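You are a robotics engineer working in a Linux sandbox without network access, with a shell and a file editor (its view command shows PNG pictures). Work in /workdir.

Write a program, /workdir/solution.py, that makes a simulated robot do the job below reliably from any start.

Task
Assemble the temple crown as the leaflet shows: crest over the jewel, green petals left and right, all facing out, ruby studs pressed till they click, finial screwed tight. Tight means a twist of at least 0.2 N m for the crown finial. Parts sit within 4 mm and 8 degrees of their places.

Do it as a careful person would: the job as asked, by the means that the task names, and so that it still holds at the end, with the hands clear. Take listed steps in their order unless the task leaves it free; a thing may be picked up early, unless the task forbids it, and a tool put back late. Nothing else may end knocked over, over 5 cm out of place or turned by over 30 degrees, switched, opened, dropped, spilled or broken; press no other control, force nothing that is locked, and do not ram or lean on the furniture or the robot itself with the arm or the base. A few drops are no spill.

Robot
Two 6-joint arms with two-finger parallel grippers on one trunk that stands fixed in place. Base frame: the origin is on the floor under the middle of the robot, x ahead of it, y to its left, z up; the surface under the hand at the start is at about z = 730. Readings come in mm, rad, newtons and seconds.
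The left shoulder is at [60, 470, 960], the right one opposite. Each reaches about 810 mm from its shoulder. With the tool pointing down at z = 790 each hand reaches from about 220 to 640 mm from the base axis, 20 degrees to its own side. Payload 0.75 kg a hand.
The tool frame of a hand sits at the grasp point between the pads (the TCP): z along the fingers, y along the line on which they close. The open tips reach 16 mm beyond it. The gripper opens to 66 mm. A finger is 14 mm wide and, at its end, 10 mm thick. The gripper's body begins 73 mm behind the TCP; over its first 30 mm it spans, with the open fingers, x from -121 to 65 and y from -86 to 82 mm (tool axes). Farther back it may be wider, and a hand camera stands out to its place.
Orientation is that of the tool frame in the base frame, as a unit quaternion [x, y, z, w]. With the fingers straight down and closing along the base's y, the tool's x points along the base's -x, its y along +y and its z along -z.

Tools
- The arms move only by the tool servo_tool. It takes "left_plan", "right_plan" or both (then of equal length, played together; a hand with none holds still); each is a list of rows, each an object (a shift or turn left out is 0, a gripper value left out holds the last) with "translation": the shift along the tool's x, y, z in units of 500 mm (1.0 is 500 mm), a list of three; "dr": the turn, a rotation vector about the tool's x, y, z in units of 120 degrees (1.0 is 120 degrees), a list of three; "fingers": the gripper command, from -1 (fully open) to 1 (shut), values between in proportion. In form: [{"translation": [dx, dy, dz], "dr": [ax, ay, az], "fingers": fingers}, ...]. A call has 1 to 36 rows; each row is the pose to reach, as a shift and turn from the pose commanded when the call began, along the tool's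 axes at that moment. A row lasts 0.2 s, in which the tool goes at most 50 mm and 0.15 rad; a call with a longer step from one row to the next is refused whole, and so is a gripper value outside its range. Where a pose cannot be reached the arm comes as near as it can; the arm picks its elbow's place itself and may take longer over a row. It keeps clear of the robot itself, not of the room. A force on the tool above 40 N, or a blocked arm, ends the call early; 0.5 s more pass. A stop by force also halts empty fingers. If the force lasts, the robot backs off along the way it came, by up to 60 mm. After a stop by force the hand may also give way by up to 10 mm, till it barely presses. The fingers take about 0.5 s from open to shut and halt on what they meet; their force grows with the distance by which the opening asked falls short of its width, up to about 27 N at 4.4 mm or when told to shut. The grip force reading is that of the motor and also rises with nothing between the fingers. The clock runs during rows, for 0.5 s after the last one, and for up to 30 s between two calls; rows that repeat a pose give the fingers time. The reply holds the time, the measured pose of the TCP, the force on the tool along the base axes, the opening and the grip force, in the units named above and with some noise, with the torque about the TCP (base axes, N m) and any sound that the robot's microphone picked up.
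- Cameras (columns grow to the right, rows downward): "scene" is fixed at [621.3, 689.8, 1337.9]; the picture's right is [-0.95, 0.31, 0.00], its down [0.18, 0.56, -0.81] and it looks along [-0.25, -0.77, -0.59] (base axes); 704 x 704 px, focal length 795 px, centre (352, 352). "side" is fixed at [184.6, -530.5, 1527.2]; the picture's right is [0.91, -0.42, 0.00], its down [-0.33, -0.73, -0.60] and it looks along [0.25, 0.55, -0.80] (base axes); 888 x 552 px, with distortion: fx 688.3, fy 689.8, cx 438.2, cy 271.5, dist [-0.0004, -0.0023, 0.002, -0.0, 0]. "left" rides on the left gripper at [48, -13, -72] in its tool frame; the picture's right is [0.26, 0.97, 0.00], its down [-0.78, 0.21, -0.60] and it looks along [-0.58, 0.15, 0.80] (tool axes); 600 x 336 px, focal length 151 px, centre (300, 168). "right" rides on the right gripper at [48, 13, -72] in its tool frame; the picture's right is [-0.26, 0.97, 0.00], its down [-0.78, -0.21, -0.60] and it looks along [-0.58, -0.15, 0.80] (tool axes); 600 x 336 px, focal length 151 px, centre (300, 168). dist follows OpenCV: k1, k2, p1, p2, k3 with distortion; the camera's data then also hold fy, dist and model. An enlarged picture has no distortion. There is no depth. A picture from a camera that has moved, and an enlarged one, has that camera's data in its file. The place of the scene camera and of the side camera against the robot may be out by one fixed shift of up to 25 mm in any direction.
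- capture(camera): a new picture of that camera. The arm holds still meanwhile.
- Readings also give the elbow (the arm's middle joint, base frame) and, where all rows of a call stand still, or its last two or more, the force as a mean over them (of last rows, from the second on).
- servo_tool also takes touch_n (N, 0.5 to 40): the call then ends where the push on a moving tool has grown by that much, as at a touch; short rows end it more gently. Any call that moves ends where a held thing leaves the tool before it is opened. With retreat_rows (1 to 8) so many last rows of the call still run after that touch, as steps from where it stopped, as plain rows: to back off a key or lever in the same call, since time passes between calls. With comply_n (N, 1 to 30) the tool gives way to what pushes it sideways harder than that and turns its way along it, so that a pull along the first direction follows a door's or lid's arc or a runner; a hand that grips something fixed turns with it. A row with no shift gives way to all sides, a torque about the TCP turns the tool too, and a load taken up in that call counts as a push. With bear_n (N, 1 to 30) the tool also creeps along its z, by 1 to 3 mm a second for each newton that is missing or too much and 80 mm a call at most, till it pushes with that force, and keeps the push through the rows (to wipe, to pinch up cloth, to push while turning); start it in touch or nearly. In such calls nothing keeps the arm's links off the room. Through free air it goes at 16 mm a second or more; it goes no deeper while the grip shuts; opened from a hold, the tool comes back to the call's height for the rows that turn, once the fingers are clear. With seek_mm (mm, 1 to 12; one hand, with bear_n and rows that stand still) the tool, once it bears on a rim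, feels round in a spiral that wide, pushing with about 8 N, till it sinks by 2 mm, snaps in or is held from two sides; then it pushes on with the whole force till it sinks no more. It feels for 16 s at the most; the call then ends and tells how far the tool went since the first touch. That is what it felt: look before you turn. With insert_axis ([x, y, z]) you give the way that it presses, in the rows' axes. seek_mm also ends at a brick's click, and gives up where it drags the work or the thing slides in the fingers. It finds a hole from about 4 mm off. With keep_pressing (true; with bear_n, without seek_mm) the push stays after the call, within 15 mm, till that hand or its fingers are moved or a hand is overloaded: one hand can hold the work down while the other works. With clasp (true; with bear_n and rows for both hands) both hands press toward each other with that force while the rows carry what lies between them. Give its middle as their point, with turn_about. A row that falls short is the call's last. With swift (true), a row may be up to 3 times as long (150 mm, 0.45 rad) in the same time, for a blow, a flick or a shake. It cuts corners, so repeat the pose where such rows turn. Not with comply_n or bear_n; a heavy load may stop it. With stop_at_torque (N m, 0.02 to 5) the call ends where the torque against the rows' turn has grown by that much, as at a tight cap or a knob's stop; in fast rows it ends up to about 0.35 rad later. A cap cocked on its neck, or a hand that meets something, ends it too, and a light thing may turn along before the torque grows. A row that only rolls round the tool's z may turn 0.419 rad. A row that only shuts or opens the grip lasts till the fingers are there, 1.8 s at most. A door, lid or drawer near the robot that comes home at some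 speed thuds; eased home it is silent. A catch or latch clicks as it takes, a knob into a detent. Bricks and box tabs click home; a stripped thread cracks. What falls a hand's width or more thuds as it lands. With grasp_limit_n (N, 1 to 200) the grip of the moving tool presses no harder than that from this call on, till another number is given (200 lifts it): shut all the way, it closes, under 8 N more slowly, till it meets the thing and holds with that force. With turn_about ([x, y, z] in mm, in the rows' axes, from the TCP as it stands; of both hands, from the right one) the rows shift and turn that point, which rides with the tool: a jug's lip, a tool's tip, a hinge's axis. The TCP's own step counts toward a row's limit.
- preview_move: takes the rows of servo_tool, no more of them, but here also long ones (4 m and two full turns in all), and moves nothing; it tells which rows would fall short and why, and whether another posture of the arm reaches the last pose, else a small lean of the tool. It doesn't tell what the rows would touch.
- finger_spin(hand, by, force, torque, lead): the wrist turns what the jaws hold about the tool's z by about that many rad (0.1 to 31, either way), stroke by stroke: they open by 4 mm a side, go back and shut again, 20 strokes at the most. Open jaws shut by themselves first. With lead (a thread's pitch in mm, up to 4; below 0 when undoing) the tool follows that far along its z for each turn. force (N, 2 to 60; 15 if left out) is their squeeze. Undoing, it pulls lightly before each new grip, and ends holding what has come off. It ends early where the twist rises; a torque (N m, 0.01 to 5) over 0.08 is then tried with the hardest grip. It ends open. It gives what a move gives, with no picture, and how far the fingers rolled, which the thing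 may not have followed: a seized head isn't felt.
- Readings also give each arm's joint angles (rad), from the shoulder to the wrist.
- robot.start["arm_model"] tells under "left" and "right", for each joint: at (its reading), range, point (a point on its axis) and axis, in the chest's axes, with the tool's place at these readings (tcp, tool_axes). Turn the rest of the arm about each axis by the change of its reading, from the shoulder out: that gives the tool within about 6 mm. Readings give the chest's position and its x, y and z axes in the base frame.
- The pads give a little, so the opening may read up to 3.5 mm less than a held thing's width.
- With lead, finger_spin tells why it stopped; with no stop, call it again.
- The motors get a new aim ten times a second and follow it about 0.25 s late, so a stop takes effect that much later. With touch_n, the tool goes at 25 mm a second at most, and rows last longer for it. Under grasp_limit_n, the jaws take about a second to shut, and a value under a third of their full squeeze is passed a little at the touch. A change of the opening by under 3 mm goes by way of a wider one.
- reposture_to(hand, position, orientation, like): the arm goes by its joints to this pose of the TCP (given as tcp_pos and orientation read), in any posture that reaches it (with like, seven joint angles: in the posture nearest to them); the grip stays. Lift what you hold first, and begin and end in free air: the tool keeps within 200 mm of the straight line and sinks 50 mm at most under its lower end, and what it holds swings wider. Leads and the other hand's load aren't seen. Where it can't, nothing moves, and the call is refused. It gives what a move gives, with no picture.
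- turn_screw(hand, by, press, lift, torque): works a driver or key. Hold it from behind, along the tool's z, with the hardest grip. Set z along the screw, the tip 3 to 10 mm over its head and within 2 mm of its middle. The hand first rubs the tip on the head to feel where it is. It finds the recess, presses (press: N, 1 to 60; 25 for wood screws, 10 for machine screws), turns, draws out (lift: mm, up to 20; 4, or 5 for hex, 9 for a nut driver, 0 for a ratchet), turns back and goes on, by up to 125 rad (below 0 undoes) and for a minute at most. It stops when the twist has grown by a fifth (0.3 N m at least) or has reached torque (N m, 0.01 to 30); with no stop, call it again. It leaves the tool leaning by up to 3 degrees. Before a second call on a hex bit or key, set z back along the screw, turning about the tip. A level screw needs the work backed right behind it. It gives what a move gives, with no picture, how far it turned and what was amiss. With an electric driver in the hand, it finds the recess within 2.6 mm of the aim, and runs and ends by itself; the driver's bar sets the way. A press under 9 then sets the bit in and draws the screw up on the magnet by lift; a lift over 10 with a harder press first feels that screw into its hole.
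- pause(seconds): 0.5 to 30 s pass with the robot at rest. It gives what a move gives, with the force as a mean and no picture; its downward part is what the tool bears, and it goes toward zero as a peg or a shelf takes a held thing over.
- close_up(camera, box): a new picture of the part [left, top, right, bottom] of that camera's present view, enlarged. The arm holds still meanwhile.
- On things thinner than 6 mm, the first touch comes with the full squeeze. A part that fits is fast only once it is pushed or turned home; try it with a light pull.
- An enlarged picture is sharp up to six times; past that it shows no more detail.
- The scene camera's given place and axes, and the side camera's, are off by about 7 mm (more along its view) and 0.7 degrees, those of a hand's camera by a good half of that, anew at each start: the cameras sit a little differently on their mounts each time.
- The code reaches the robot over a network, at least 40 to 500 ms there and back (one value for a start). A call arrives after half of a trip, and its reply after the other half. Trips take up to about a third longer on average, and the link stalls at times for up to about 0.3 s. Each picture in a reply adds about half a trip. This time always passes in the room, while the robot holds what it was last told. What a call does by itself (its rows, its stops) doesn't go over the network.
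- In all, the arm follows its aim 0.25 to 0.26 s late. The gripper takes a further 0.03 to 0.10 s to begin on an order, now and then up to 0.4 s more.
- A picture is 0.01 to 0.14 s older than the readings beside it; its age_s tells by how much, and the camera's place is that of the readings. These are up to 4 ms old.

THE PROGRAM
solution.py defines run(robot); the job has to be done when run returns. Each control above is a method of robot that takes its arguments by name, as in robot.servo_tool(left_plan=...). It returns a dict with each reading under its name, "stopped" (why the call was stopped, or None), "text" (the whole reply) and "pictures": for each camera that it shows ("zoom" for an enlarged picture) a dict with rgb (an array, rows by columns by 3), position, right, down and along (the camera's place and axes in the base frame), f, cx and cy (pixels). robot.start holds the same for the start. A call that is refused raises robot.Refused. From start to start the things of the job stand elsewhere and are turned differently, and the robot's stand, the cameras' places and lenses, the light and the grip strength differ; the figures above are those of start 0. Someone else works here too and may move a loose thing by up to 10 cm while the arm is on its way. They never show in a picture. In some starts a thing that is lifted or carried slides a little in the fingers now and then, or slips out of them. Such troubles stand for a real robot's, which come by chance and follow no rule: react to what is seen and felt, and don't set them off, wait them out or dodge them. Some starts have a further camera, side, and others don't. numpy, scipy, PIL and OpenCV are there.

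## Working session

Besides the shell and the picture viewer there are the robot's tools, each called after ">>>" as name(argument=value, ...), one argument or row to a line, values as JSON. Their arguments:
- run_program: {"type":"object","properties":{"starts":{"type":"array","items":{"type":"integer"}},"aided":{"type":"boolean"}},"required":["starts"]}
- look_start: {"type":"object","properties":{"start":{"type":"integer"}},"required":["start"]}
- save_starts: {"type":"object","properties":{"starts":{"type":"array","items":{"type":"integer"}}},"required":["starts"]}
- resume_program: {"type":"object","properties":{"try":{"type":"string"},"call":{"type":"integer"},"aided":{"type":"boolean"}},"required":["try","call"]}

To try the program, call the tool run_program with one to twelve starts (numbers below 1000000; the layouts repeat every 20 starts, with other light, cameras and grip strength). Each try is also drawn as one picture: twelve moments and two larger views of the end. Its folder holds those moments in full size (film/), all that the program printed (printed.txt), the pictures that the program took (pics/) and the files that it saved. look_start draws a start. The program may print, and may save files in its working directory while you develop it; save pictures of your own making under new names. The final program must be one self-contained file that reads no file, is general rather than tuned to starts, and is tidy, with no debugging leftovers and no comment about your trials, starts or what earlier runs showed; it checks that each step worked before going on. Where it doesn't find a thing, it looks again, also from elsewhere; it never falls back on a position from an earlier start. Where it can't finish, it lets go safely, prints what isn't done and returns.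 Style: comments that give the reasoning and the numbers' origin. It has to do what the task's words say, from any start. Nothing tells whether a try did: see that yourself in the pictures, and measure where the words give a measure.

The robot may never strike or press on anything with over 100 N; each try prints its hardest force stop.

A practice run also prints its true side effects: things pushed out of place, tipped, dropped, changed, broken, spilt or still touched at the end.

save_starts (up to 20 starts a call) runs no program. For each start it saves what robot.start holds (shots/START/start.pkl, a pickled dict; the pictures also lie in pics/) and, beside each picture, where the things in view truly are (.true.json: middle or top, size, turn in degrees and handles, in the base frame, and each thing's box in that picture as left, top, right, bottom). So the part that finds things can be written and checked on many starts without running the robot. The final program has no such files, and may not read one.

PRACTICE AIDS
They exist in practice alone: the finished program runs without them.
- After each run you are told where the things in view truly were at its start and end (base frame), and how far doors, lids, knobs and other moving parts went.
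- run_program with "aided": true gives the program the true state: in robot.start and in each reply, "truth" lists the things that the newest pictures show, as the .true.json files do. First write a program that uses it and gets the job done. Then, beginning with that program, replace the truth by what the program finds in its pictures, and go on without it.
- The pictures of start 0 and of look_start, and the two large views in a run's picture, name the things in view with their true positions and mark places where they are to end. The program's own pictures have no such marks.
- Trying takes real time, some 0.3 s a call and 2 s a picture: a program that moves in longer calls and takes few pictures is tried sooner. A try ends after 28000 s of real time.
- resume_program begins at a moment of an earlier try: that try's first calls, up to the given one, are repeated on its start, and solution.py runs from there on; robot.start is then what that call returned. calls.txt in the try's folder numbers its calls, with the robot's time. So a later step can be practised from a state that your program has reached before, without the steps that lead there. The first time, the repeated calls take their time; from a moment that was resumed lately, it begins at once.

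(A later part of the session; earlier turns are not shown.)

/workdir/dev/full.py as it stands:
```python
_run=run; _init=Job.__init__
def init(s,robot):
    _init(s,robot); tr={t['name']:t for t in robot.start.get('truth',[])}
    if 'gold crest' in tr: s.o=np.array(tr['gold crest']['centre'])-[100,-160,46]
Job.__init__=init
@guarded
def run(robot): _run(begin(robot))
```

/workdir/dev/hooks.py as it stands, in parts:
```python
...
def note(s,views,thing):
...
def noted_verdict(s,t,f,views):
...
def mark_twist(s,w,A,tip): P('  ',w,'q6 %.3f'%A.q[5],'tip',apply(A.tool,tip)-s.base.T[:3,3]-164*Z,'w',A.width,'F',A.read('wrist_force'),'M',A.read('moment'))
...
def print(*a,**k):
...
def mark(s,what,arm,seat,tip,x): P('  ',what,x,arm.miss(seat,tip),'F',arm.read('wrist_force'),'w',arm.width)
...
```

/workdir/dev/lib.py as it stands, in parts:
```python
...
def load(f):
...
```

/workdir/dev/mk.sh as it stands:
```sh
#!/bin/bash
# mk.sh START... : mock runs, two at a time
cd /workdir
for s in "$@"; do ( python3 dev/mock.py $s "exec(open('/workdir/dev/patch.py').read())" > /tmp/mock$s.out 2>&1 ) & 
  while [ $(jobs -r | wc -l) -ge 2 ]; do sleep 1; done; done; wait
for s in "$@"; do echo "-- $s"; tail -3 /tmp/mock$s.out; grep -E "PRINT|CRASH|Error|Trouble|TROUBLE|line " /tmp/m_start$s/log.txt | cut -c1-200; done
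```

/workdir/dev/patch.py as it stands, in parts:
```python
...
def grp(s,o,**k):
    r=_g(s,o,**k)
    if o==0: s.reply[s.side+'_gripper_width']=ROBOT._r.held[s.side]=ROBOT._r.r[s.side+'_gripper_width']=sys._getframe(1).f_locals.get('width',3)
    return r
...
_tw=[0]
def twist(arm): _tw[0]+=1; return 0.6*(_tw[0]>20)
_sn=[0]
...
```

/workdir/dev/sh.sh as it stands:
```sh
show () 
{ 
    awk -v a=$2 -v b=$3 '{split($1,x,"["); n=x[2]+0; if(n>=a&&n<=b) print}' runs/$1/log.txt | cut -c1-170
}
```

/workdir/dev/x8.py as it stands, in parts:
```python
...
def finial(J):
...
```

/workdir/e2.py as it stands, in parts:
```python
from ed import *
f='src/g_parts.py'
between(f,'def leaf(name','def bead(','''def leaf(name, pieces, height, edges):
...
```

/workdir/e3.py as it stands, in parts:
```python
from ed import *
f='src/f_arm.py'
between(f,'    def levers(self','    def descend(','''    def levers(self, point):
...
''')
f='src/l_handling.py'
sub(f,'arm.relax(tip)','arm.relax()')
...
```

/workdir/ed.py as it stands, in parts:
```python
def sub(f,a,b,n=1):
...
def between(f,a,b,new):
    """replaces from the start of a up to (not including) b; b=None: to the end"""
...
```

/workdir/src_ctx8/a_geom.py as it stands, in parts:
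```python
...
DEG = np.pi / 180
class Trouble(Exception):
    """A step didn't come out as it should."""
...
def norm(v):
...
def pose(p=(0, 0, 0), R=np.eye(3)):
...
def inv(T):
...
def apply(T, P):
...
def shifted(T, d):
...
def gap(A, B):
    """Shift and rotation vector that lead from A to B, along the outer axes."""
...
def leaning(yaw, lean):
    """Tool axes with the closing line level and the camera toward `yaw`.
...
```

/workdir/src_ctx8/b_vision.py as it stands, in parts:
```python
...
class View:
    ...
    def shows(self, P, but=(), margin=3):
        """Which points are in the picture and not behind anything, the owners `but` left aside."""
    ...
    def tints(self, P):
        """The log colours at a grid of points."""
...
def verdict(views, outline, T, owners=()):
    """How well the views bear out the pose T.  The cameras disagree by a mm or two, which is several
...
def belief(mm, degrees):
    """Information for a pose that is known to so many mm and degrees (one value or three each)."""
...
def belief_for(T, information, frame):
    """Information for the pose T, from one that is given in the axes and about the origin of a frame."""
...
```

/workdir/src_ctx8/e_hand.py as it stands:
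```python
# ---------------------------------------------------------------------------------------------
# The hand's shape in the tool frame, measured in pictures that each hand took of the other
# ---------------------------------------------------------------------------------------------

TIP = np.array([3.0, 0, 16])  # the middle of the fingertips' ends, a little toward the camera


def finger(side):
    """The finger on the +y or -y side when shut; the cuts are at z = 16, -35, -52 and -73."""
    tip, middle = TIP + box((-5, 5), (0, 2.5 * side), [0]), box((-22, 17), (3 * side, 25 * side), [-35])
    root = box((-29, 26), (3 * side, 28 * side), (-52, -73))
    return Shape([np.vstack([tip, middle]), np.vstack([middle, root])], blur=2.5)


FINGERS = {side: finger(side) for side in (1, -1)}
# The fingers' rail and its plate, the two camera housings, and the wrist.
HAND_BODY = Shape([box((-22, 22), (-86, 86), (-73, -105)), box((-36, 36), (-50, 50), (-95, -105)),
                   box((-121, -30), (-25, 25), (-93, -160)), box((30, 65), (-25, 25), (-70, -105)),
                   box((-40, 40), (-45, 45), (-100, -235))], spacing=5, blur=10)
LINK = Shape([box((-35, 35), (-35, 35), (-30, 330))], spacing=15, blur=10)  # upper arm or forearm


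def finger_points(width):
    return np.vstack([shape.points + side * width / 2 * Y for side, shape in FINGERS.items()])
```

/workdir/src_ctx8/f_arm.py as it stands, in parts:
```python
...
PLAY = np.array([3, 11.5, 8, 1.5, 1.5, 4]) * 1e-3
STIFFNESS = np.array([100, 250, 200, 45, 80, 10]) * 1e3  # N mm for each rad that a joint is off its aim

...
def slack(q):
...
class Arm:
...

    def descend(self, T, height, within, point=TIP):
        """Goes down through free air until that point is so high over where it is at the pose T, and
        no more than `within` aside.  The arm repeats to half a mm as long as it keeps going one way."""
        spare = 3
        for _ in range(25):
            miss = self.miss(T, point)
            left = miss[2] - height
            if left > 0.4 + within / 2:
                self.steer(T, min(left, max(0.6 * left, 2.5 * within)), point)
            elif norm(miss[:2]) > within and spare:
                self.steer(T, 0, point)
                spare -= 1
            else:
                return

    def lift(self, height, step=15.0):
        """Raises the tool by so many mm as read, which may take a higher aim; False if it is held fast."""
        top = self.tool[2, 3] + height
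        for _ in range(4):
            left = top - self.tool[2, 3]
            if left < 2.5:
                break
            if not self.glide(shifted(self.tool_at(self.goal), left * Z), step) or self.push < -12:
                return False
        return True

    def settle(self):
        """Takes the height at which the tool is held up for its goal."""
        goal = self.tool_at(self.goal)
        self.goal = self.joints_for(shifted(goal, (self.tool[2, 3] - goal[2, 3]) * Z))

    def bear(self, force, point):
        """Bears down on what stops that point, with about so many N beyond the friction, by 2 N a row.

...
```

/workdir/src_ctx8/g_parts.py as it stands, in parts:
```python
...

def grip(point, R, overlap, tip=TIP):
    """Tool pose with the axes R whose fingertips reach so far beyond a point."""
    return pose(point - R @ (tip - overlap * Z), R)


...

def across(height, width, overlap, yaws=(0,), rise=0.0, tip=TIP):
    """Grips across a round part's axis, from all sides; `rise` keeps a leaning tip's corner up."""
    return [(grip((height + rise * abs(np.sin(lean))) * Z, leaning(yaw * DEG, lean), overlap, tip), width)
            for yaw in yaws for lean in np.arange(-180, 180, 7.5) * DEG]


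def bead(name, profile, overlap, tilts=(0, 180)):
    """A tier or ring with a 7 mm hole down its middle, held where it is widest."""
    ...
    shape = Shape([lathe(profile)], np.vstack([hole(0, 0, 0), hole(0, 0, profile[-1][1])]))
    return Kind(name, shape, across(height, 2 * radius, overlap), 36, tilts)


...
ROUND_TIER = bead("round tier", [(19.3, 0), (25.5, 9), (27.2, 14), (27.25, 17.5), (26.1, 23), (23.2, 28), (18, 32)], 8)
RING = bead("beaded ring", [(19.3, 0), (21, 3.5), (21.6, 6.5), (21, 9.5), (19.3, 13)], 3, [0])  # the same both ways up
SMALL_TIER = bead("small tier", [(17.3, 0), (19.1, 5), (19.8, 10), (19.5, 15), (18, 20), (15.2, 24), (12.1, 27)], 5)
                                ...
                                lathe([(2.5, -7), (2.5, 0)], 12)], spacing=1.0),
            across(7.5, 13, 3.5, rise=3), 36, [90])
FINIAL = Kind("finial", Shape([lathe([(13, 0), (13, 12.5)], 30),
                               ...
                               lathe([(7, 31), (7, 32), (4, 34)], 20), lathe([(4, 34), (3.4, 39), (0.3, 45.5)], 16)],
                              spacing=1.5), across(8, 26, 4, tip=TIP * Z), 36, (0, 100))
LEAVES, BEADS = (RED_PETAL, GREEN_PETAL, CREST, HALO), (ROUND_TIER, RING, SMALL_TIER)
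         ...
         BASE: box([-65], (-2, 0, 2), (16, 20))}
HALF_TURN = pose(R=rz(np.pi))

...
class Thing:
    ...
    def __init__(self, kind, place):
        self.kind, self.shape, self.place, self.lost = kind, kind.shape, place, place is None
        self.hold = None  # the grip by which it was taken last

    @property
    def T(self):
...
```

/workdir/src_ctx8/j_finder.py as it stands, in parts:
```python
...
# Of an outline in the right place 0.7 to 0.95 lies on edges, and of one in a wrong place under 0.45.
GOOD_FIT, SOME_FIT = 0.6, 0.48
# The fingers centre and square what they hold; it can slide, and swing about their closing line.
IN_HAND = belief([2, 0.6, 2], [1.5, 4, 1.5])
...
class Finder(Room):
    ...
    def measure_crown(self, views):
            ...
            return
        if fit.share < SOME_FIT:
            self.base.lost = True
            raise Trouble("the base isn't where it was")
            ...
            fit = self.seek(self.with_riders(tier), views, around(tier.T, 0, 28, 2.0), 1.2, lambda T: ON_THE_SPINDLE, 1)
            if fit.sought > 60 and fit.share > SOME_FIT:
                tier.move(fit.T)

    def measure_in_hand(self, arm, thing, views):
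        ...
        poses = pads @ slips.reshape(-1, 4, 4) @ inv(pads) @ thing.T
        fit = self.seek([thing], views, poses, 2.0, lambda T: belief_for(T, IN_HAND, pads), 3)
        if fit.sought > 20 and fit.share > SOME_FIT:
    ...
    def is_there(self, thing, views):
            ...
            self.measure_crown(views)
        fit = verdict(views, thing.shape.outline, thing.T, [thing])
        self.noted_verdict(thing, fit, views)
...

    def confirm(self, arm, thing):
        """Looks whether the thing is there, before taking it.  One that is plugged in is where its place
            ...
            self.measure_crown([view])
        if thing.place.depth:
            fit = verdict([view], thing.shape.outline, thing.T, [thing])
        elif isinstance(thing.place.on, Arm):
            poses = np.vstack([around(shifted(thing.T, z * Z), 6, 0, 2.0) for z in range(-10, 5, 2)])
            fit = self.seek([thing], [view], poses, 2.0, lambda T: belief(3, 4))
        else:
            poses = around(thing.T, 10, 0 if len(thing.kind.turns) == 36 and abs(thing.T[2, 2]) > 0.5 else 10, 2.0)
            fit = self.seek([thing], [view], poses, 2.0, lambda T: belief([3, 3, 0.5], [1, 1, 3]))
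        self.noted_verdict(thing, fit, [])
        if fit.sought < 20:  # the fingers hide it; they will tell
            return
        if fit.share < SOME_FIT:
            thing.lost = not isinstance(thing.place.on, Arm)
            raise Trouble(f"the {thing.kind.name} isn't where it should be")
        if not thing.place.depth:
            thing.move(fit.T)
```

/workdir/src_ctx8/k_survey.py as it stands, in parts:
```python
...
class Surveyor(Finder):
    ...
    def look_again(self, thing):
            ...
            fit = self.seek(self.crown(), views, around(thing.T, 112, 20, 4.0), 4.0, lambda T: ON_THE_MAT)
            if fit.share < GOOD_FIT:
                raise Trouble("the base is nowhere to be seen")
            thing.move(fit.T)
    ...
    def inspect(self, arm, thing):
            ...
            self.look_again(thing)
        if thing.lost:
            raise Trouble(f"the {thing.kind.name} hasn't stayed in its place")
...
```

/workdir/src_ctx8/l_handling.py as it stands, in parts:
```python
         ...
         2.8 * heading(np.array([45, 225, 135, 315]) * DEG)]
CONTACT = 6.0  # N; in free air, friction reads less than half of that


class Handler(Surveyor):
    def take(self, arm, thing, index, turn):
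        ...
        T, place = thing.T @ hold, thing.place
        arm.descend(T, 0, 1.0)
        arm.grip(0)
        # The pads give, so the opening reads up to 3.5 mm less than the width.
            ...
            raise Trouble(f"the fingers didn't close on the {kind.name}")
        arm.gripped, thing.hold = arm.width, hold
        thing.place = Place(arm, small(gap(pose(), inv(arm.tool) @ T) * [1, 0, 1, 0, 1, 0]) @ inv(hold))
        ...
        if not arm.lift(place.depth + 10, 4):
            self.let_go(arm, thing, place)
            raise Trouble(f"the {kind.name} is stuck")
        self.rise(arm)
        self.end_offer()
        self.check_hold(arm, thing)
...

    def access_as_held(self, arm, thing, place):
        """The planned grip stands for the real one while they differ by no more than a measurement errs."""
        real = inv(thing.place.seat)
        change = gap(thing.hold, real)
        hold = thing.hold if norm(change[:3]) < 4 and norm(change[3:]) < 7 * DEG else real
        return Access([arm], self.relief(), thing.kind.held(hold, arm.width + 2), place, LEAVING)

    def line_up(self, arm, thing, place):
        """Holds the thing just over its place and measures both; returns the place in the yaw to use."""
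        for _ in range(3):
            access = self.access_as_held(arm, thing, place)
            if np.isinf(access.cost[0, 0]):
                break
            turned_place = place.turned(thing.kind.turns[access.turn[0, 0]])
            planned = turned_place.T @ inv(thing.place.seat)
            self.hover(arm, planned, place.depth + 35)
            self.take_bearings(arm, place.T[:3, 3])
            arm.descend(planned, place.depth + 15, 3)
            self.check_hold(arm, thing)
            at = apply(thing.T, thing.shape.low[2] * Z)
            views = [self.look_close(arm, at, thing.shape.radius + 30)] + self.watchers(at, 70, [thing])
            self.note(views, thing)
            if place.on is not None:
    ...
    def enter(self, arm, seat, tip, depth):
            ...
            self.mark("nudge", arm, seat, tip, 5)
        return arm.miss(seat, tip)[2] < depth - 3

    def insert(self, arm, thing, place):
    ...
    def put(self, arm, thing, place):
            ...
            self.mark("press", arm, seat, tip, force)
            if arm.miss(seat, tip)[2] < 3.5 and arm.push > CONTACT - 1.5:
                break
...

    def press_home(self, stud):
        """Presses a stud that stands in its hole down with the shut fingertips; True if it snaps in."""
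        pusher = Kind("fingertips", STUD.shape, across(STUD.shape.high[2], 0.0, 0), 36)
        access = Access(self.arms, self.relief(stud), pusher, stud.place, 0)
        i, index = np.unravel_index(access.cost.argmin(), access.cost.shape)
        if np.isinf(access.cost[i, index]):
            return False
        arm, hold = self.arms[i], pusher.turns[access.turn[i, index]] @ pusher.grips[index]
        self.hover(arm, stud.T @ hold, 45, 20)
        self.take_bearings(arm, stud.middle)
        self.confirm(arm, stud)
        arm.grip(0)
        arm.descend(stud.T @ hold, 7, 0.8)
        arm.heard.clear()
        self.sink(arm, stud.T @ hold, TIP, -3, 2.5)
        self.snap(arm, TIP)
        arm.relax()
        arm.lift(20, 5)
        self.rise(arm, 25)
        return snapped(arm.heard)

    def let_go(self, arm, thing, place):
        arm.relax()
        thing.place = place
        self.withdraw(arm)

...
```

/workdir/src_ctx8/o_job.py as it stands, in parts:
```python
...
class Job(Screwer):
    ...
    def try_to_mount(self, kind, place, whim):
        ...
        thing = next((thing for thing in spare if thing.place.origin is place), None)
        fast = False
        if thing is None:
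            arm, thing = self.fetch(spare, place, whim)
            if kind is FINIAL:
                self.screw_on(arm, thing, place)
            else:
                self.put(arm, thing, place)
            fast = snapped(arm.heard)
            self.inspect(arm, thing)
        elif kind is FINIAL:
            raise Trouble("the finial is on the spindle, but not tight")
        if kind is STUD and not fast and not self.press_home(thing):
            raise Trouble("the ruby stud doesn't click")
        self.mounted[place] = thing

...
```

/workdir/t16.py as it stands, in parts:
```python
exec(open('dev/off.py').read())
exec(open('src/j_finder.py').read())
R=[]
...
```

```bash
cd /workdir && cat > e4.py <<'E'
from ed import *
# 1. finger shape
sub('src/e_hand.py',"TIP = np.array([3.0, 0, 16])  # the middle of the fingertips' ends, a little toward the camera","TIP = 16.0 * Z  # the middle of the fingertips' ends")
sub('src/e_hand.py',"box((-5, 5), (0, 2.5 * side), [0])","box((-7.5, 8), (0, 5.5 * side), [0])")
sub('src/e_hand.py',"blur=2.5)","blur=1.5)")
f='src/g_parts.py'
sub(f,"def grip(point, R, overlap, tip=TIP):","def grip(point, R, overlap):")
sub(f,"(tip - overlap * Z)","(TIP - overlap * Z)")
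sub(f,"rise=0.0, tip=TIP):","rise=0.0):")
sub(f,"leaning(yaw * DEG, lean), overlap, tip)","leaning(yaw * DEG, lean), overlap)")
sub(f,"def bead(name, profile, overlap, tilts=(0, 180)):","def bead(name, profile, overlap, rise=0.0, tilts=(0, 180)):")
sub(f,"across(height, 2 * radius, overlap), 36, tilts)","across(height, 2 * radius, overlap, rise=rise), 36, tilts)")
sub(f,"(19.3, 13)], 3, [0])","(19.3, 13)], 3, 4, [0])")
sub(f,"across(7.5, 13, 3.5, rise=3)","across(7.5, 13, 3.5, rise=5)")
sub(f,"across(8, 26, 4, tip=TIP * Z)","across(9, 26, 3.5, rise=4)")
sub(f,"HALF_TURN = pose","RUBY = box((-3, -1, 1, 3), (-3, -1, 1, 3), [10.5])  # points inside a stud's stone\nHALF_TURN = pose")
sub(f,"        self.hold = None  # the grip by which it was taken last\n","        self.hold = None   # the grip by which it was taken last\n        self.fast = False  # whether it has snapped in, or is screwed tight\n")
# 2. descend
f='src/f_arm.py'
sub(f,"STIFFNESS =","CONTACT = 6.0  # N; in free air, friction reads less than that\nSTIFFNESS =")
sub('src/l_handling.py',"CONTACT = 6.0  # N; in free air, friction reads less than half of that\n","")
between(f,"    def descend(","    def lift(",'''    def descend(self, T, height, within, point=TIP):
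        """Goes down through free air until that point is so high over where it is at the pose T, and
        no more than `within` aside.  The arm repeats to half a mm as long as it keeps going one way."""
        spare = 2
        for _ in range(25):
            miss, before = self.miss(T, point), (self.aim, self.goal, self.sag, self.edge)
            left = miss[2] - height
            if left > 0.4 + within / 2:
                self.steer(T, min(left, max(0.6 * left, 2.5 * within)), point)
            elif norm(miss[:2]) > within and left > -1.5 and spare:
                self.steer(T, 0, point)
                spare -= 1
            else:
                return
            if self.push > CONTACT:  # steering on would only press harder, so the last step is taken back
                blocked = self.miss(T, point)[2] - height > 5
                aim, self.goal, self.sag, self.edge = before
                self.send([aim] * 2)
                if blocked:
                    raise Trouble(f"something is in the way of the {self.side} hand")
                return

    def reach(self, T, within):
        """Goes down to the pose T.  Now and then a step overshoots; then it is done again from higher up."""
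        for _ in range(4):
            self.descend(T, 0, within)
            miss = self.miss(T, TIP)
            if abs(miss[2]) < 1.8 and norm(miss[:2]) < within + 1.2:
                return
            self.lift(14 - miss[2], 5)
        raise Trouble(f"the {self.side} hand doesn't get to its grip")

''')
# 3. verdicts
f='src/j_finder.py'
sub(f,'''GOOD_FIT, SOME_FIT = 0.6, 0.48
''','''# The crown's many edges hide one another: it gives from 0.47 where it is, and up to 0.33 elsewhere.
GOOD_FIT, SOME_FIT, CROWN_FIT = 0.6, 0.48, 0.38
''')
sub(f,'''        if fit.share < SOME_FIT:
            self.base.lost = True''','''        if fit.share < CROWN_FIT:
            self.base.lost = True''')
sub(f,"if fit.sought > 60 and fit.share > SOME_FIT:\n                tier","if fit.sought > 60 and fit.share > CROWN_FIT:\n                tier")
between(f,"        fit = self.seek([thing], views, poses, 2.0, lambda T: belief_for","    def confirm(",'''        fit, slipped = (self.seek([thing], views, these, 2.0, lambda T: belief_for(T, IN_HAND, pads), tries)
                        for these, tries in ((thing.T[None], 1), (poses, 3)))
        if slipped.hits > 1.15 * fit.hits:  # among so many poses, one fits a little better by chance
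            fit = slipped
        if fit.sought > 20 and fit.share > SOME_FIT:
            thing.move(fit.T)

    def seen_in_place(self, thing, views, enough=SOME_FIT):
        """Whether the views show a plugged-in thing in its place; None if that place is out of sight."""
        if thing.kind is STUD:
            # Its gold hardly stands out on a wooden rack.  The log of red over green is up to 0.5 on
            # wood and metal, and from 0.63 on a ruby, but for the facets that glint.
            P = apply(thing.T, RUBY)
            reds = np.concatenate([view.tints(P[None])[0, view.shows(P, [thing]), 0] for view in views])
            if len(reds) > 3 and np.percentile(reds, 70) > 0.57:
                return True
        fit = verdict(views, thing.shape.outline, thing.T, [thing])
        self.noted_verdict(thing, fit, views)
        return fit.share > enough if fit.sought > 20 else None

    def is_there(self, thing, views):
        if thing.rides_on(self.base):
            self.measure_crown(views)
        return self.seen_in_place(thing, views)

''')
between(f,"        if thing.place.depth:\n            fit = verdict",None,'''        if thing.place.depth:
            there = self.seen_in_place(thing, [view], 0.36)
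        else:
            if isinstance(thing.place.on, Arm):
                poses = np.vstack([around(shifted(thing.T, z * Z), 6, 0, 2.0) for z in range(-10, 5, 2)])
                fit = self.seek([thing], [view], poses, 2.0, lambda T: belief(3, 4))
            else:
                poses = around(thing.T, 10, 0 if len(thing.kind.turns) == 36 and abs(thing.T[2, 2]) > 0.5 else 10, 2.0)
                fit = self.seek([thing], [view], poses, 2.0, lambda T: belief([3, 3, 0.5], [1, 1, 3]))
            there = fit.share > SOME_FIT if fit.sought > 20 else None
            if there:
                thing.move(fit.T)
        if not there and there is not None:  # where the fingers hide it, they will tell
            thing.lost = not isinstance(thing.place.on, Arm)
            raise Trouble(f"the {thing.kind.name} isn't where it should be")
''')
sub('src/k_survey.py',"            if fit.share < GOOD_FIT:\n                raise Trouble(\"the base","            if fit.share < SOME_FIT:\n                raise Trouble(\"the base")
# handling
f='src/l_handling.py'
sub(f,"        arm.descend(T, 0, 1.0)\n","        arm.reach(T, 1.0)\n")
sub(f,"arm.gripped, thing.hold = arm.width, hold","arm.gripped, thing.hold, thing.fast = arm.width, hold, False")
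between(f,"    def access_as_held(","            planned = turned_place",'''    def access_as_held(self, arm, thing, place):
        """Where the real grip doesn't serve, the planned one stands in if they differ as a measurement errs."""
        real = inv(thing.place.seat)
        change = gap(thing.hold, real)
        for hold in (real, thing.hold):
            access = Access([arm], self.relief(), thing.kind.held(hold, arm.width + 2), place, LEAVING)
            if np.isfinite(access.cost[0, 0]) or norm(change[:3]) > 4 or norm(change[3:]) > 7 * DEG:
                break
        return access

    def line_up(self, arm, thing, place, roll=None):
        """Holds the thing just over its place and measures both; returns the place in the yaw to use.
        roll: the angle that the last joint is to have, for a round thing."""
        for _ in range(3):
            access = self.access_as_held(arm, thing, place)
            if np.isinf(access.cost[0, 0]):
                break
            turn = access.turn[0, 0]
            if roll is not None:
                turn = np.abs(arm.joints_for(place.T @ thing.kind.turns @ inv(thing.place.seat))[:, 5] - roll).argmin()
            turned_place = place.turned(thing.kind.turns[turn])
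''')
sub(f,"        return arm.miss(seat, tip)[2] < depth - 3\n","        return arm.miss(seat, tip)[2] < depth - 3 or snapped(arm.heard)\n")
sub(f,"            if arm.miss(seat, tip)[2] < 3.5 and arm.push > CONTACT - 1.5:","            if arm.miss(seat, tip)[2] < 3.5 and arm.push > CONTACT - 1.5 or snapped(arm.heard):")
sub(f,"        self.let_go(arm, thing, place)\n\n    def snap","        self.let_go(arm, thing, place)\n        thing.fast = snapped(arm.heard)\n\n    def snap")
between(f,"    def press_home(","    def let_go",'''    def press_home(self, stud):
        """Presses a stud that stands in its hole down with the shut fingertips."""
        pusher = Kind("fingertips", STUD.shape, across(STUD.shape.high[2], 0.0, 0), 36)
        access = Access(self.arms, self.relief(stud), pusher, stud.place, 0)
        i, index = np.unravel_index(access.cost.argmin(), access.cost.shape)
        if np.isinf(access.cost[i, index]):
            raise Trouble("no hand can press on the ruby stud")
        arm, hold = self.arms[i], pusher.turns[access.turn[i, index]] @ pusher.grips[index]
        self.hover(arm, stud.T @ hold, 45, 20)
        self.take_bearings(arm, stud.middle)
        self.confirm(arm, stud)
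        arm.grip(0)
        arm.descend(stud.T @ hold, 7, 0.8)
        arm.heard.clear()
        self.sink(arm, stud.T @ hold, TIP, -3, 2.5)
        self.snap(arm, TIP)
        stud.fast = snapped(arm.heard)
        self.mark("pushed", arm, stud.T @ hold, TIP, stud.fast)
        arm.relax()
        arm.lift(20, 5)
        self.rise(arm, 25)
        if not stud.fast:
            raise Trouble("the ruby stud doesn't click")

''')
# job
f='src/o_job.py'
between(f,"        fast = False\n","        self.mounted[place] = thing",'''        if thing is None:
            arm, thing = self.fetch(spare, place, whim)
            if kind is FINIAL:
                self.start_thread(arm, thing, place)
            else:
                self.put(arm, thing, place)
                self.inspect(arm, thing)
        if kind is FINIAL and not thing.fast:
            self.screw_down(thing, place)
        if kind is STUD and not thing.fast:
            self.press_home(thing)
''')
between(f,"            fit = verdict(views","            if thing.lost:",'''            seen = self.seen_in_place(thing, views)
            if not seen and seen is not None:
                self.look_again(thing)
''')
open('src/n_screw.py','w').write('''# ---------------------------------------------------------------------------------------------
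# The finial.  Only the last joint turns it: then the rest of the arm stands still, and the base,
# which slides at 3 N, isn't dragged about.
# ---------------------------------------------------------------------------------------------

FINIAL_SEAT, THREAD_START, PITCH = 164.0, 6.3, 1.0  # over the mat, over the seat, and mm a turn
STROKE = 2.5  # the joint goes this far to either side (rad)
ADVANCE = PITCH * STROKE / np.pi  # mm a stroke
# Twists as read, in N m.  The joint's friction reads 0.06 and comes on top of the 0.2 that is asked
# for; while the thread runs, the reading stays under 0.2.
SEATED, TIGHT = 0.22, 0.27
UPRIGHT = np.argmin(FINIAL.grips[:, 2, 2])  # the index of the grip for turning


def twist(arm):
    return arm.read("moment")[2]


class Screwer(Carrier):
    def start_thread(self, arm, finial, place):
        """Sets the finial on the spindle's end, and gives it most of a turn before it lets go."""
        for _ in range(4):
            turned_place = self.line_up(arm, finial, place, -STROKE)
            # The fingers touch only near their tips, which mustn't get under the collar.
            if not 2.5 < apply(inv(finial.place.seat), TIP)[2] < 10:
                raise Trouble("the finial sits badly in the fingers")
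            seat, tip = turned_place.T @ inv(finial.place.seat), finial.place.seat[:3, 3]
            arm.descend(seat, THREAD_START + 2.5, 0.6, tip)
            self.sink(arm, seat, tip, THREAD_START - 1.5, 2.5)
            arm.bear(2, tip)
            # On the spindle's rim it stands only 2 mm higher, which the readings can't tell; but it stands aside.
            views = [self.look_close(arm, finial.middle, 50)] + self.watchers(finial.middle - 20 * Z, 70, [finial])
            self.note(views, finial)
            self.measure_crown(views)
            self.measure_in_hand(arm, finial, views)
            self.mark("thread", arm, place.T @ inv(finial.place.seat), finial.place.seat[:3, 3], 0)
            if norm((finial.T - place.T)[:2, 3]) < 1.8:
                self.stroke(arm, THREAD_START)
                arm.roll(arm.q[5])
                return self.let_go(arm, finial, turned_place.turned(pose((THREAD_START - ADVANCE) * Z)))
            arm.relax()
            arm.lift(12, 5)
            self.rise(arm)
        raise Trouble("the finial doesn't go onto the spindle")

    def turn_on(self, arm, angle):
        """Turns the finial on by this angle; returns the twist."""
        if not arm.roll(arm.goal[5] + angle) or abs(arm.width - FINIAL.widths[UPRIGHT]) > 3.5:
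            raise Trouble("the finial doesn't turn with the fingers")
        self.mark_twist("roll", arm, TIP)
        return twist(arm)

    def tighten(self, arm):
        """Turns on in small steps until the twist grows no more; True if it is tight then.

        The fingers slip at about 0.3 N m, so the thread is safe.  A few N of push keep the base from
        turning along; more would use up the fingers' friction."""
        arm.bear(5, TIP)
        twists = []
        while len(twists) < 25 and arm.goal[5] < STROKE + 0.5:
            twists.append(self.turn_on(arm, 0.04))
            if len(twists) >= 10 and np.mean(twists[-5:]) < np.mean(twists[-10:-5]) + 0.01:
                break
        self.mark_twist(f"tightened {np.round(twists, 2).tolist()}", arm, TIP)
        return len(twists) >= 5 and np.mean(twists[-5:]) > TIGHT

    def stroke(self, arm, height):
        """Turns a finial that stands so high over its seat to the stroke's end; True if it comes tight."""
        near = height < ADVANCE + 0.8  # the pictures give the height to about half a mm
        while arm.goal[5] < STROKE - 0.01:
            seated = self.turn_on(arm, min(0.2 if near else 0.85, STROKE - arm.goal[5])) > (SEATED if near else TIGHT)
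            if seated and self.turn_on(arm, 0.04) > SEATED:
                return self.tighten(arm)
        return False

    def measure_height(self, arm, finial, place):
        """Finds how far over its seat the finial stands on the spindle, with the fingers open."""
        at = finial.middle
        views = [self.look_close(arm, at - 15 * Z, 65)] + self.watchers(at - 40 * Z, 90, [finial])
        self.note(views, finial)
        self.measure_crown(views)
        poses = shifted(place.T, np.outer(np.arange(-1, 9.0), Z))
        fit = self.seek([finial], views, poses, 1.0, lambda T: belief([0.5, 0.5, 2], 0.5))
        if fit.sought > 20 and fit.share < SOME_FIT:
            finial.lost = True
            raise Trouble("the finial has come off the spindle")
        finial.move(fit.T)
        return finial.T[2, 3] - FINIAL_SEAT

    def screw_down(self, finial, place):
        """Turns a finial that has caught on the thread, stroke by stroke, until it is tight on its seat."""
        hold, opening = FINIAL.grips[UPRIGHT], float(opening_for(FINIAL.widths[UPRIGHT], 10))
        arm = max(self.arms, key=lambda arm: slack(arm.joints_for(finial.T @ FINIAL.turns @ hold)).max())

        def grip_pose():
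            poses = pose(finial.T[:3, 3]) @ FINIAL.turns @ hold
            return poses[np.abs(arm.joints_for(poses)[:, 5] + STROKE).argmin()]

        self.hover(arm, grip_pose(), 55, opening)
        self.take_bearings(arm, finial.middle)
        arm.descend(grip_pose(), 20, 2)
        tight = False
        for _ in range(int(THREAD_START / ADVANCE) + 6):
            height = self.measure_height(arm, finial, place)
            self.mark_twist(f"height {height:.1f}", arm, TIP)
            if tight:
                break
            arm.reach(grip_pose(), 0.6)
            arm.grip(0)
            arm.bear(2, TIP)
            try:
                tight = self.stroke(arm, height)
            finally:
                arm.roll(arm.q[5])
                arm.relax()
                arm.grip(opening)
            if not tight:
                arm.roll(-STROKE)
        arm.lift(20, 5)
        self.rise(arm, 25)
        finial.fast = tight and height < 2
        if not finial.fast:
            raise Trouble("the finial doesn't come tight on its seat")
''')
E
python3 e4.py && ./build.sh dev/lib.py dev/hooks.py dev/full.py && cat t30.py | head -40; cat dev/mock.py | head -70
```

```text
exec(open('dev/off.py').read())
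J=load('/tmp/m_start8/ck_665.pkl')
fin=[t for t in J.things if t.kind is FINIAL][0]
target=J.steps[-2][1]
rel=J.relief(fin)
goal=Access(J.arms,rel,FINIAL,target,LEAVING)
print('goal',goal.cost.min(1))
src=J.source(fin); print('src',src.cost.min(1))
for p in J.stops(fin):
    a=Access(J.arms,rel,FINIAL,p,TAKING); print(p.T[:3,3],a.cost.min(1),best_carry(src,a)[0],best_carry(a,goal)[0])
# kinematic stand-in for the robot, to catch Python errors: python3 dev/mock.py START
import pickle,sys,os,json,glob,numpy as np
S=int(sys.argv[1]); os.makedirs(f'/tmp/m_start{S}',exist_ok=True); os.chdir(f'/tmp/m_start{S}')
exec(compile(open('/workdir/solution.py').read(),'/workdir/solution.py','exec'))
class Mock:
    class Refused(Exception): pass
    def __init__(s):
        s.start=pickle.load(open(f'/workdir/shots/{S}/start.pkl','rb')); s.r={k:v for k,v in s.start.items() if k!='pictures'}; s.r['text']=''; s.held={}; s.r['left_wrist_force']=s.r['right_wrist_force']=[0,0,0]
        s.start['truth']=[t for f in glob.glob(f'/workdir/shots/{S}/pics/*.true.json') for t in json.load(open(f))['things']]
        s.T={h:pose(s.r[h+'_tcp_pos'],Rotation.from_quat(s.r[h+'_orientation']).as_matrix()) for h in('left','right')}
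        s.mount={h:inv(s.T[h])@View(s.start['pictures'][h]).told for h in s.T}; s.cmd=dict(s.T)
    def servo_tool(s,left_plan=None,right_plan=None,**o):
        for h,p in(('left',left_plan),('right',right_plan)):
            if not p: continue
            assert len(p)<=36; last=s.cmd[h]
            for row in p:
                T=s.cmd[h]@pose(np.array(row['translation'])*500,rot(np.array(row['dr'])*120*DEG)); g=gap(last,T); last=T
                assert norm(g[:3])<=50 and norm(g[3:])<=0.15,g
            s.cmd[h]=last; s.T[h]=T=last.copy(); s.r['clock']+=0.2*len(p)+0.7
            s.r[h+'_tcp_pos']=T[:3,3].tolist(); s.r[h+'_orientation']=Rotation.from_matrix(T[:3,:3]).as_quat().tolist(); s.r[h+'_gripper_width']=max(33*(1-p[-1]['fingers']),s.held.get(h,3))
        return dict(s.r)
    def finger_spin(s,**k): return dict(s.r)
    def reposture_to(s,**k): return dict(s.r)
    def close_up(s,camera,box):
        p=dict(s.start['pictures'][camera]); H,W=p['rgb'].shape[:2]; k=W/(box[2]-box[0])
        M=np.array([[k,0,-box[0]*k],[0,k,-box[1]*k]]); p['rgb']=cv2.warpAffine(p['rgb'],M,(W,H))
        p['f']*=k; p['cx']=(p['cx']-box[0])*k; p['cy']=(p['cy']-box[1])*k
        if camera in s.T:
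            C=s.T[camera]@s.mount[camera]; p.update(position=C[:3,3],right=C[:3,0],down=C[:3,1],along=C[:3,2])
        return dict(pictures={'zoom':p},text='',stopped=None)
if len(sys.argv)>2: exec(sys.argv[2])
run(Mock())
```

```bash
cd /workdir && cat > e5.py <<'E'
from ed import *
f='src/n_screw.py'
sub(f,'''                self.stroke(arm, THREAD_START)
                arm.roll(arm.q[5])
                return self.let_go(arm, finial, turned_place.turned(pose((THREAD_START - ADVANCE) * Z)))
''','''                finial.place = turned_place.turned(pose((THREAD_START - ADVANCE) * Z))
                self.stroke(arm, THREAD_START)
                return
''')
between(f,"    def stroke(","    def measure_height",'''    def stroke(self, arm, height):
        """Turns a finial that stands so high over its seat to the stroke's end, and opens; True if it comes tight."""
        near = height < ADVANCE + 0.8  # the pictures give the height to about half a mm
        try:
            while arm.goal[5] < STROKE - 0.01:
                twisted = self.turn_on(arm, min(0.2 if near else 0.85, STROKE - arm.goal[5]))
                if twisted > (SEATED if near else TIGHT) and self.turn_on(arm, 0.04) > SEATED:
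                    return self.tighten(arm)
            return False
        finally:
            arm.roll(arm.q[5])
            arm.relax()
            arm.grip(ROOM_TO_TURN)

''')
sub(f,"UPRIGHT = np.argmin(FINIAL.grips[:, 2, 2])  # the index of the grip for turning\n",
"UPRIGHT = np.argmin(FINIAL.grips[:, 2, 2])  # the index of the grip for turning\nROOM_TO_TURN = FINIAL.widths[UPRIGHT] + 10  # the fingers' opening while they go back\n")
between(f,"        hold, opening = FINIAL.grips","        tight = False",'''        def grip_poses():
            return pose(finial.T[:3, 3]) @ FINIAL.turns @ FINIAL.grips[UPRIGHT]

        def grip_pose():
            return min(grip_poses(), key=lambda T: abs(arm.joints_for(T)[5] + STROKE))

        arm = next((arm for arm in self.arms if norm(arm.miss(grip_poses()[0], TIP)) < 10), None)
        if arm is None:
            arm = max(self.arms, key=lambda arm: slack(arm.joints_for(grip_poses())).max())
            self.hover(arm, grip_pose(), 55, ROOM_TO_TURN)
            self.take_bearings(arm, finial.middle)
            arm.descend(grip_pose(), 20, 2)
''')
between(f,"            height = self.measure_height(arm, finial, place)\n","        arm.lift(20, 5)",'''            if not tight:
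                arm.roll(-STROKE)
            height = self.measure_height(arm, finial, place)
            self.mark_twist(f"height {height:.1f}", arm, TIP)
            if tight:
                break
            arm.reach(grip_pose(), 0.6)
            arm.grip(0)
            arm.bear(2, TIP)
            tight = self.stroke(arm, height)
''')
sub('dev/patch.py',"f_locals.get('width',3)","f_locals.get('width',26 if sys._getframe(1).f_code.co_name=='screw_down' else 3)")
sub('dev/patch.py',"return 0.6*(_tw[0]>20)","return 0.3*(_tw[0]>25)\n_mh=Screwer.measure_height\ndef mh(s,*a): _mh(s,*a); return 5-_tw[0]/5\nScrewer.measure_height=mh")
E
python3 e5.py && ./build.sh dev/lib.py dev/hooks.py dev/full.py && time dev/mk.sh 0 1; for s in 0 1; do grep "==" /tmp/m_start$s/log.txt | cut -c1-120; done
```

```text
Still running in the background as job /tmp/bash_jobs.1000/8dc019ac6799 (pid 8783).
```

```bash
cd /workdir; for s in 0 1; do grep -E "==|PRINT" /tmp/m_start$s/log.txt | cut -c1-130; done; ps aux | grep mock | head -3 | cut -c1-150
```

```text
[39 62] PRINT trouble the left hand's camera doesn't make out the tray
[46 79] == crest [ 100. -160.   20.] -> [-52.   0.  36.] R 2.2 lean -23
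[79 110] == red petal [  20. -220.   20.] -> [36.8 36.8 36. ] R 2.7 lean -30
[113 149] == red petal [  20. -150.   20.] -> [-36.8  36.8  36. ] R 2.3 lean 23
[146 184] == red petal [ -50. -290.   20.] -> [ 36.8 -36.8  36. ] R 2.3 lean 23
[180 219] == red petal [ -50. -150.   20.] -> [-36.8 -36.8  36. ] R 0.9 lean 30
[213 251] == green petal [  20. -290.   20.] -> [ 0. 52. 36.] R 0.7 lean 30
[247 284] == green petal [ -50. -220.   20.] -> [ -0. -52.  36.] R 0.6 lean -30
[283 319] == wide tier [ 55. 131.   0.] -> [ 0.  0. 36.] L 0.6 lean 30
[328 373] == ruby stud [130. -50.  12.] -> [-28.6  16.5  74. ] R 6.9 lean 0
[364 419] == ruby stud [180. -50.  12.] -> [-28.6 -16.5  74. ] R 8.8 lean 23
[377 432] PRINT Trouble with the ruby stud: the ruby stud sits askew in the fingers.
[395 449] == ruby stud [130. -50.  12.] -> [-28.6 -16.5  74. ] R 8.2 lean 15
[408 460] PRINT Trouble with the ruby stud: the ruby stud sits askew in the fingers.
[426 476] == ruby stud [130. -50.  12.] -> [-28.6 -16.5  74. ] R 9.3 lean 23
[448 499] PRINT Trouble with the ruby stud: the ruby stud sits askew in the fingers.
[467 516] == ruby stud [130.   0.  12.] -> [-28.6 -16.5  74. ] R 9.1 lean 23
[480 528] PRINT Trouble with the ruby stud: the ruby stud sits askew in the fingers.
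[498 546] == ruby stud [130. -50.  12.] -> [-28.6 -16.5  74. ] R 7.3 lean 0
[534 579] == ruby stud [180. -50.  12.] -> [ -0. -33.  74.] R 0.6 lean 23
[567 608] == ruby stud [180.   0.  12.] -> [ 28.6 -16.5  74. ] R 2.0 lean 30
[602 642] == ruby stud [130.  50.  12.] -> [28.6 16.5 74. ] L 5.2 lean 38
[637 680] == ruby stud [180.  50.  12.] -> [ 0. 33. 74.] L 2.0 lean 38
[670 711] == round tier [-78. 362.   0.] -> [ 0.  0. 92.] L 0.3 lean -23
[712 757] == beaded ring [143.  248.   -0.5] -> [  0.   0. 124.] L 0.2 lean 15
[750 795] == small tier [101.  353.   -0.5] -> [  0.   0. 137.] L 0.2 lean 23
[788 832] == finial [200. 150.   0.] -> [ -94. -100.    0.] L 8.4 lean 30
[817 864] == finial [ -94. -100.    0.] -> [  0.   0. 164.] R -0.1 lean 0
[895 934] PRINT Trouble with the finial: the finial doesn't go onto the spindle.
[910 957] == finial [ -94. -100.    0.] -> [  0.   0. 164.] R 2.4 lean 0
[984 1018] PRINT Trouble with the finial: the finial doesn't go onto the spindle.
[998 1035] == finial [ -94. -100.    0.] -> [  0.   0. 164.] R 4.3 lean 0
[1082 1102] PRINT Trouble with the finial: the finial doesn't go onto the spindle.
[1096 1120] == finial [ 136. -110.    0.] -> [  0.   0. 164.] R 5.3 lean 0
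[37 62] PRINT trouble the left hand's camera doesn't make out the tray
[45 87] == crest [ 100. -160.   20.] -> [-52.   0.  36.] R 2.2 lean -23
[81 123] == red petal [ -50. -150.   20.] -> [ -50. -150.   20.] R 8.4 lean 0
[113 162] == red petal [ -50. -150.   20.] -> [36.8 36.8 36. ] L 2.7 lean 23
[150 200] == red petal [  20. -150.   20.] -> [-36.8  36.8  36. ] L 1.2 lean 30
[185 233] == red petal [ -50. -290.   20.] -> [ 36.8 -36.8  36. ] R 1.6 lean -30
[221 272] == red petal [  20. -220.   20.] -> [-36.8 -36.8  36. ] R 0.7 lean 30
[258 308] == green petal [  20. -290.   20.] -> [ 0. 52. 36.] R 1.8 lean 30
[294 341] == green petal [ -50. -220.   20.] -> [ -0. -52.  36.] R 0.6 lean -30
[329 375] == wide tier [  5. 126.   0.] -> [ 0.  0. 36.] L 0.6 lean 30
[376 430] == ruby stud [130.  50.  12.] -> [-28.6 -16.5  74. ] L 4.2 lean 0
[412 472] == ruby stud [130. -50.  12.] -> [ -0. -33.  74.] R 0.2 lean 15
[448 507] == ruby stud [180. -50.  12.] -> [ 28.6 -16.5  74. ] R 1.6 lean 23
[484 539] == ruby stud [130.   0.  12.] -> [28.6 16.5 74. ] L 0.1 lean 15
[520 577] == ruby stud [180.  50.  12.] -> [ 0. 33. 74.] L 0.1 lean 15
[555 608] == ruby stud [180.   0.  12.] -> [-28.6  16.5  74. ] L 8.9 lean 23
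[568 621] PRINT Trouble with the ruby stud: the ruby stud sits askew in the fingers.
[588 639] == ruby stud [130.  50.  12.] -> [-28.6  16.5  74. ] L 4.7 lean 0
[625 672] == round tier [ 70. 239.   0.] -> [ 0.  0. 92.] L -0.3 lean -7
[666 713] == beaded ring [149.  280.   -0.5] -> [  0.   0. 124.] L -0.3 lean 0
[704 754] == small tier [ 87.  419.   11.5] -> ('offer', array([-1.4,  0.7,  1.7,  2.4,  1.9,  0.7]), array([-61.4, -29.9, 317.1])
[719 779] == small tier [-55.9 -34.7 314.8] -> [  0.   0. 137.] R -0.0 lean 15
[759 827] == finial [200. 150.   0.] -> [  0.   0. 164.] L 0.2 lean 0
[905 1009] == halo [ 175. -275.   20.] -> [52.  0. 36.] R 0.1 lean -15
[943 1055] PRINT The crown is assembled.
agent    11988  0.0  0.0   4320  2660 ?        S    15:52   0:00 grep mock
```

```bash
cd /workdir; pkill -f dev/mock.py; source dev/sh.sh; awk '{split($1,x,"["); n=x[2]+0; if(n>=817&&n<=850) print}' /tmp/m_start0/log.txt | cut -c1-150; ls v | head -80; python3 -c "
import json
d=json.load(open('shots/0/pics/000_scene.true.json'))
print(d.keys())
for t in d['things']: print({k:v for k,v in t.items() if k!='box'})
" | cut -c1-250
```

```text
[817 864] == finial [ -94. -100.    0.] -> [  0.   0. 164.] R -0.1 lean 0
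[821 874]   fit finial 1 v 62 0.9 [ 7.8  6.6 -0. ] [-1.1 -0.5 -0.4]
[825 877]   fit finial 1 v 68 0.9 [-1.   2.4  0. ] [-1.2  1.2 -0.6]
[829 881]   descend [-0.3  0.3 26. ] -> [-0.3  0.2 -0. ] in 4 turn [-0.1 -0.2 -0.2]
[830 882]   grip 0 w 13 f 0.0 moved [0. 0. 0.]
[838 894]   fit base 2 v 138 0.9 [ 4.3 -0.9  0. ] [-0.  -0.   9.5]
[838 894]   fit wide tier 2 v 31 0.9 [ 1.3  0.2 -0. ] [-0.   0.  -0.7]
[838 894]   fit finial 2 v 52 0.9 [0.1 0.1 0.6] [-0.2  2.5  0.1]
[838 894]   fit finial 2 v 82 0.9 [9.4 4.  8.9] [ 15.9 -44.1   0.9]
[841 896]   descend [-2.9 -0.9 22. ] -> [ 0.5 -0.1  9.4] in 3 turn [-0.8 -0.1  0. ]
[843 898]   sink to 4.8 True [ 0.5 -0.1  4.4] in 2 F [0, 0, 0]
[846 899]   fit base 2 v 127 0.9 [ 7.2 -1.3  0. ] [ 0.   0.  11.4]
[846 899]   fit wide tier 2 v 37 0.9 [ 0.3 -0.6 -0. ] [ 0.   0.  20.3]
[846 899]   fit finial 2 v 68 0.9 [ 0.9 -0.   2.1] [-0.3  3.3 -0.2]
[846 899]   fit finial 2 v 94 0.9 [10.1  4.2  9.5] [ 15.9 -46.    1.2]
[846 899]    thread 0 [-1.9 -2.4  1.2] F [0, 0, 0] w 26
a.png
b.png
b0.png
b1.png
b2.png
b3.png
b4.png
c.png
leaf.png
parts.png
sc0.png
sc1.png
dict_keys(['time_s', 'things'])
{'name': 'red petal', 'centre': [342.0, -176.0, 780.0], 'size': [36.0, 4.0, 61.0], 'yaw': -90.0, 'tilt': 0, 'foot_top_z': [750.0, 811.0]}
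{'name': 'green petal', 'centre': [342.0, -246.0, 780.0], 'size': [36.0, 4.0, 61.0], 'yaw': -90.0, 'tilt': 0, 'foot_top_z': [750.0, 811.0]}
{'name': 'red petal', 'centre': [342.0, -316.0, 780.0], 'size': [36.0, 4.0, 61.0], 'yaw': -90.0, 'tilt': 0, 'foot_top_z': [750.0, 811.0]}
{'name': 'red petal', 'centre': [412.0, -176.0, 780.0], 'size': [36.0, 4.0, 61.0], 'yaw': -90.0, 'tilt': 0, 'foot_top_z': [750.0, 811.0]}
{'name': 'red petal', 'centre': [412.0, -246.0, 780.0], 'size': [36.0, 4.0, 61.0], 'yaw': -90.0, 'tilt': 0, 'foot_top_z': [750.0, 811.0]}
{'name': 'green petal', 'centre': [412.0, -316.0, 780.0], 'size': [36.0, 4.0, 61.0], 'yaw': -90.0, 'tilt': 0, 'foot_top_z': [750.0, 811.0]}
{'name': 'gold crest', 'centre': [492.0, -186.0, 791.0], 'size': [38.0, 4.0, 83.0], 'yaw': -90.0, 'tilt': 0, 'foot_top_z': [750.0, 833.0]}
{'name': 'halo', 'centre': [567.0, -301.0, 828.0], 'size': [97.0, 4.0, 156.0], 'yaw': -90.0, 'tilt': 0, 'foot_top_z': [750.0, 906.0]}
{'name': 'wide tier', 'centre': [447.0, 105.0, 773.0], 'size': [90.0, 90.0, 56.0], 'yaw': -7.0, 'tilt': 0, 'foot_top_z': [745.0, 801.0]}
{'name': 'round tier', 'centre': [314.0, 336.0, 761.0], 'size': [54.0, 54.0, 32.0], 'yaw': 153.0, 'tilt': 0, 'foot_top_z': [745.0, 777.0]}
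{'name': 'beaded ring', 'centre': [535.0, 222.0, 751.0], 'size': [42.0, 42.0, 13.0], 'yaw': 102.0, 'tilt': 0, 'foot_top_z': [745.0, 758.0]}
{'name': 'small tier', 'centre': [493.0, 327.0, 758.0], 'size': [39.0, 39.0, 27.0], 'yaw': 6.0, 'tilt': 0, 'foot_top_z': [745.0, 772.0]}
{'name': 'ruby stud', 'centre': [522.0, 24.0, 760.0], 'size': [13.0, 13.0, 20.0], 'yaw': -90.0, 'tilt': 0, 'foot_top_z': [750.0, 770.0]}
{'name': 'ruby stud', 'centre': [522.0, -26.0, 760.0], 'size': [13.0, 13.0, 20.0], 'yaw': -90.0, 'tilt': 0, 'foot_top_z': [750.0, 770.0]}
{'name': 'ruby stud', 'centre': [522.0, -76.0, 760.0], 'size': [13.0, 13.0, 20.0], 'yaw': -90.0, 'tilt': 0, 'foot_top_z': [750.0, 770.0]}
{'name': 'ruby stud', 'centre': [572.0, 24.0, 760.0], 'size': [13.0, 13.0, 20.0], 'yaw': -90.0, 'tilt': 0, 'foot_top_z': [750.0, 770.0]}
```

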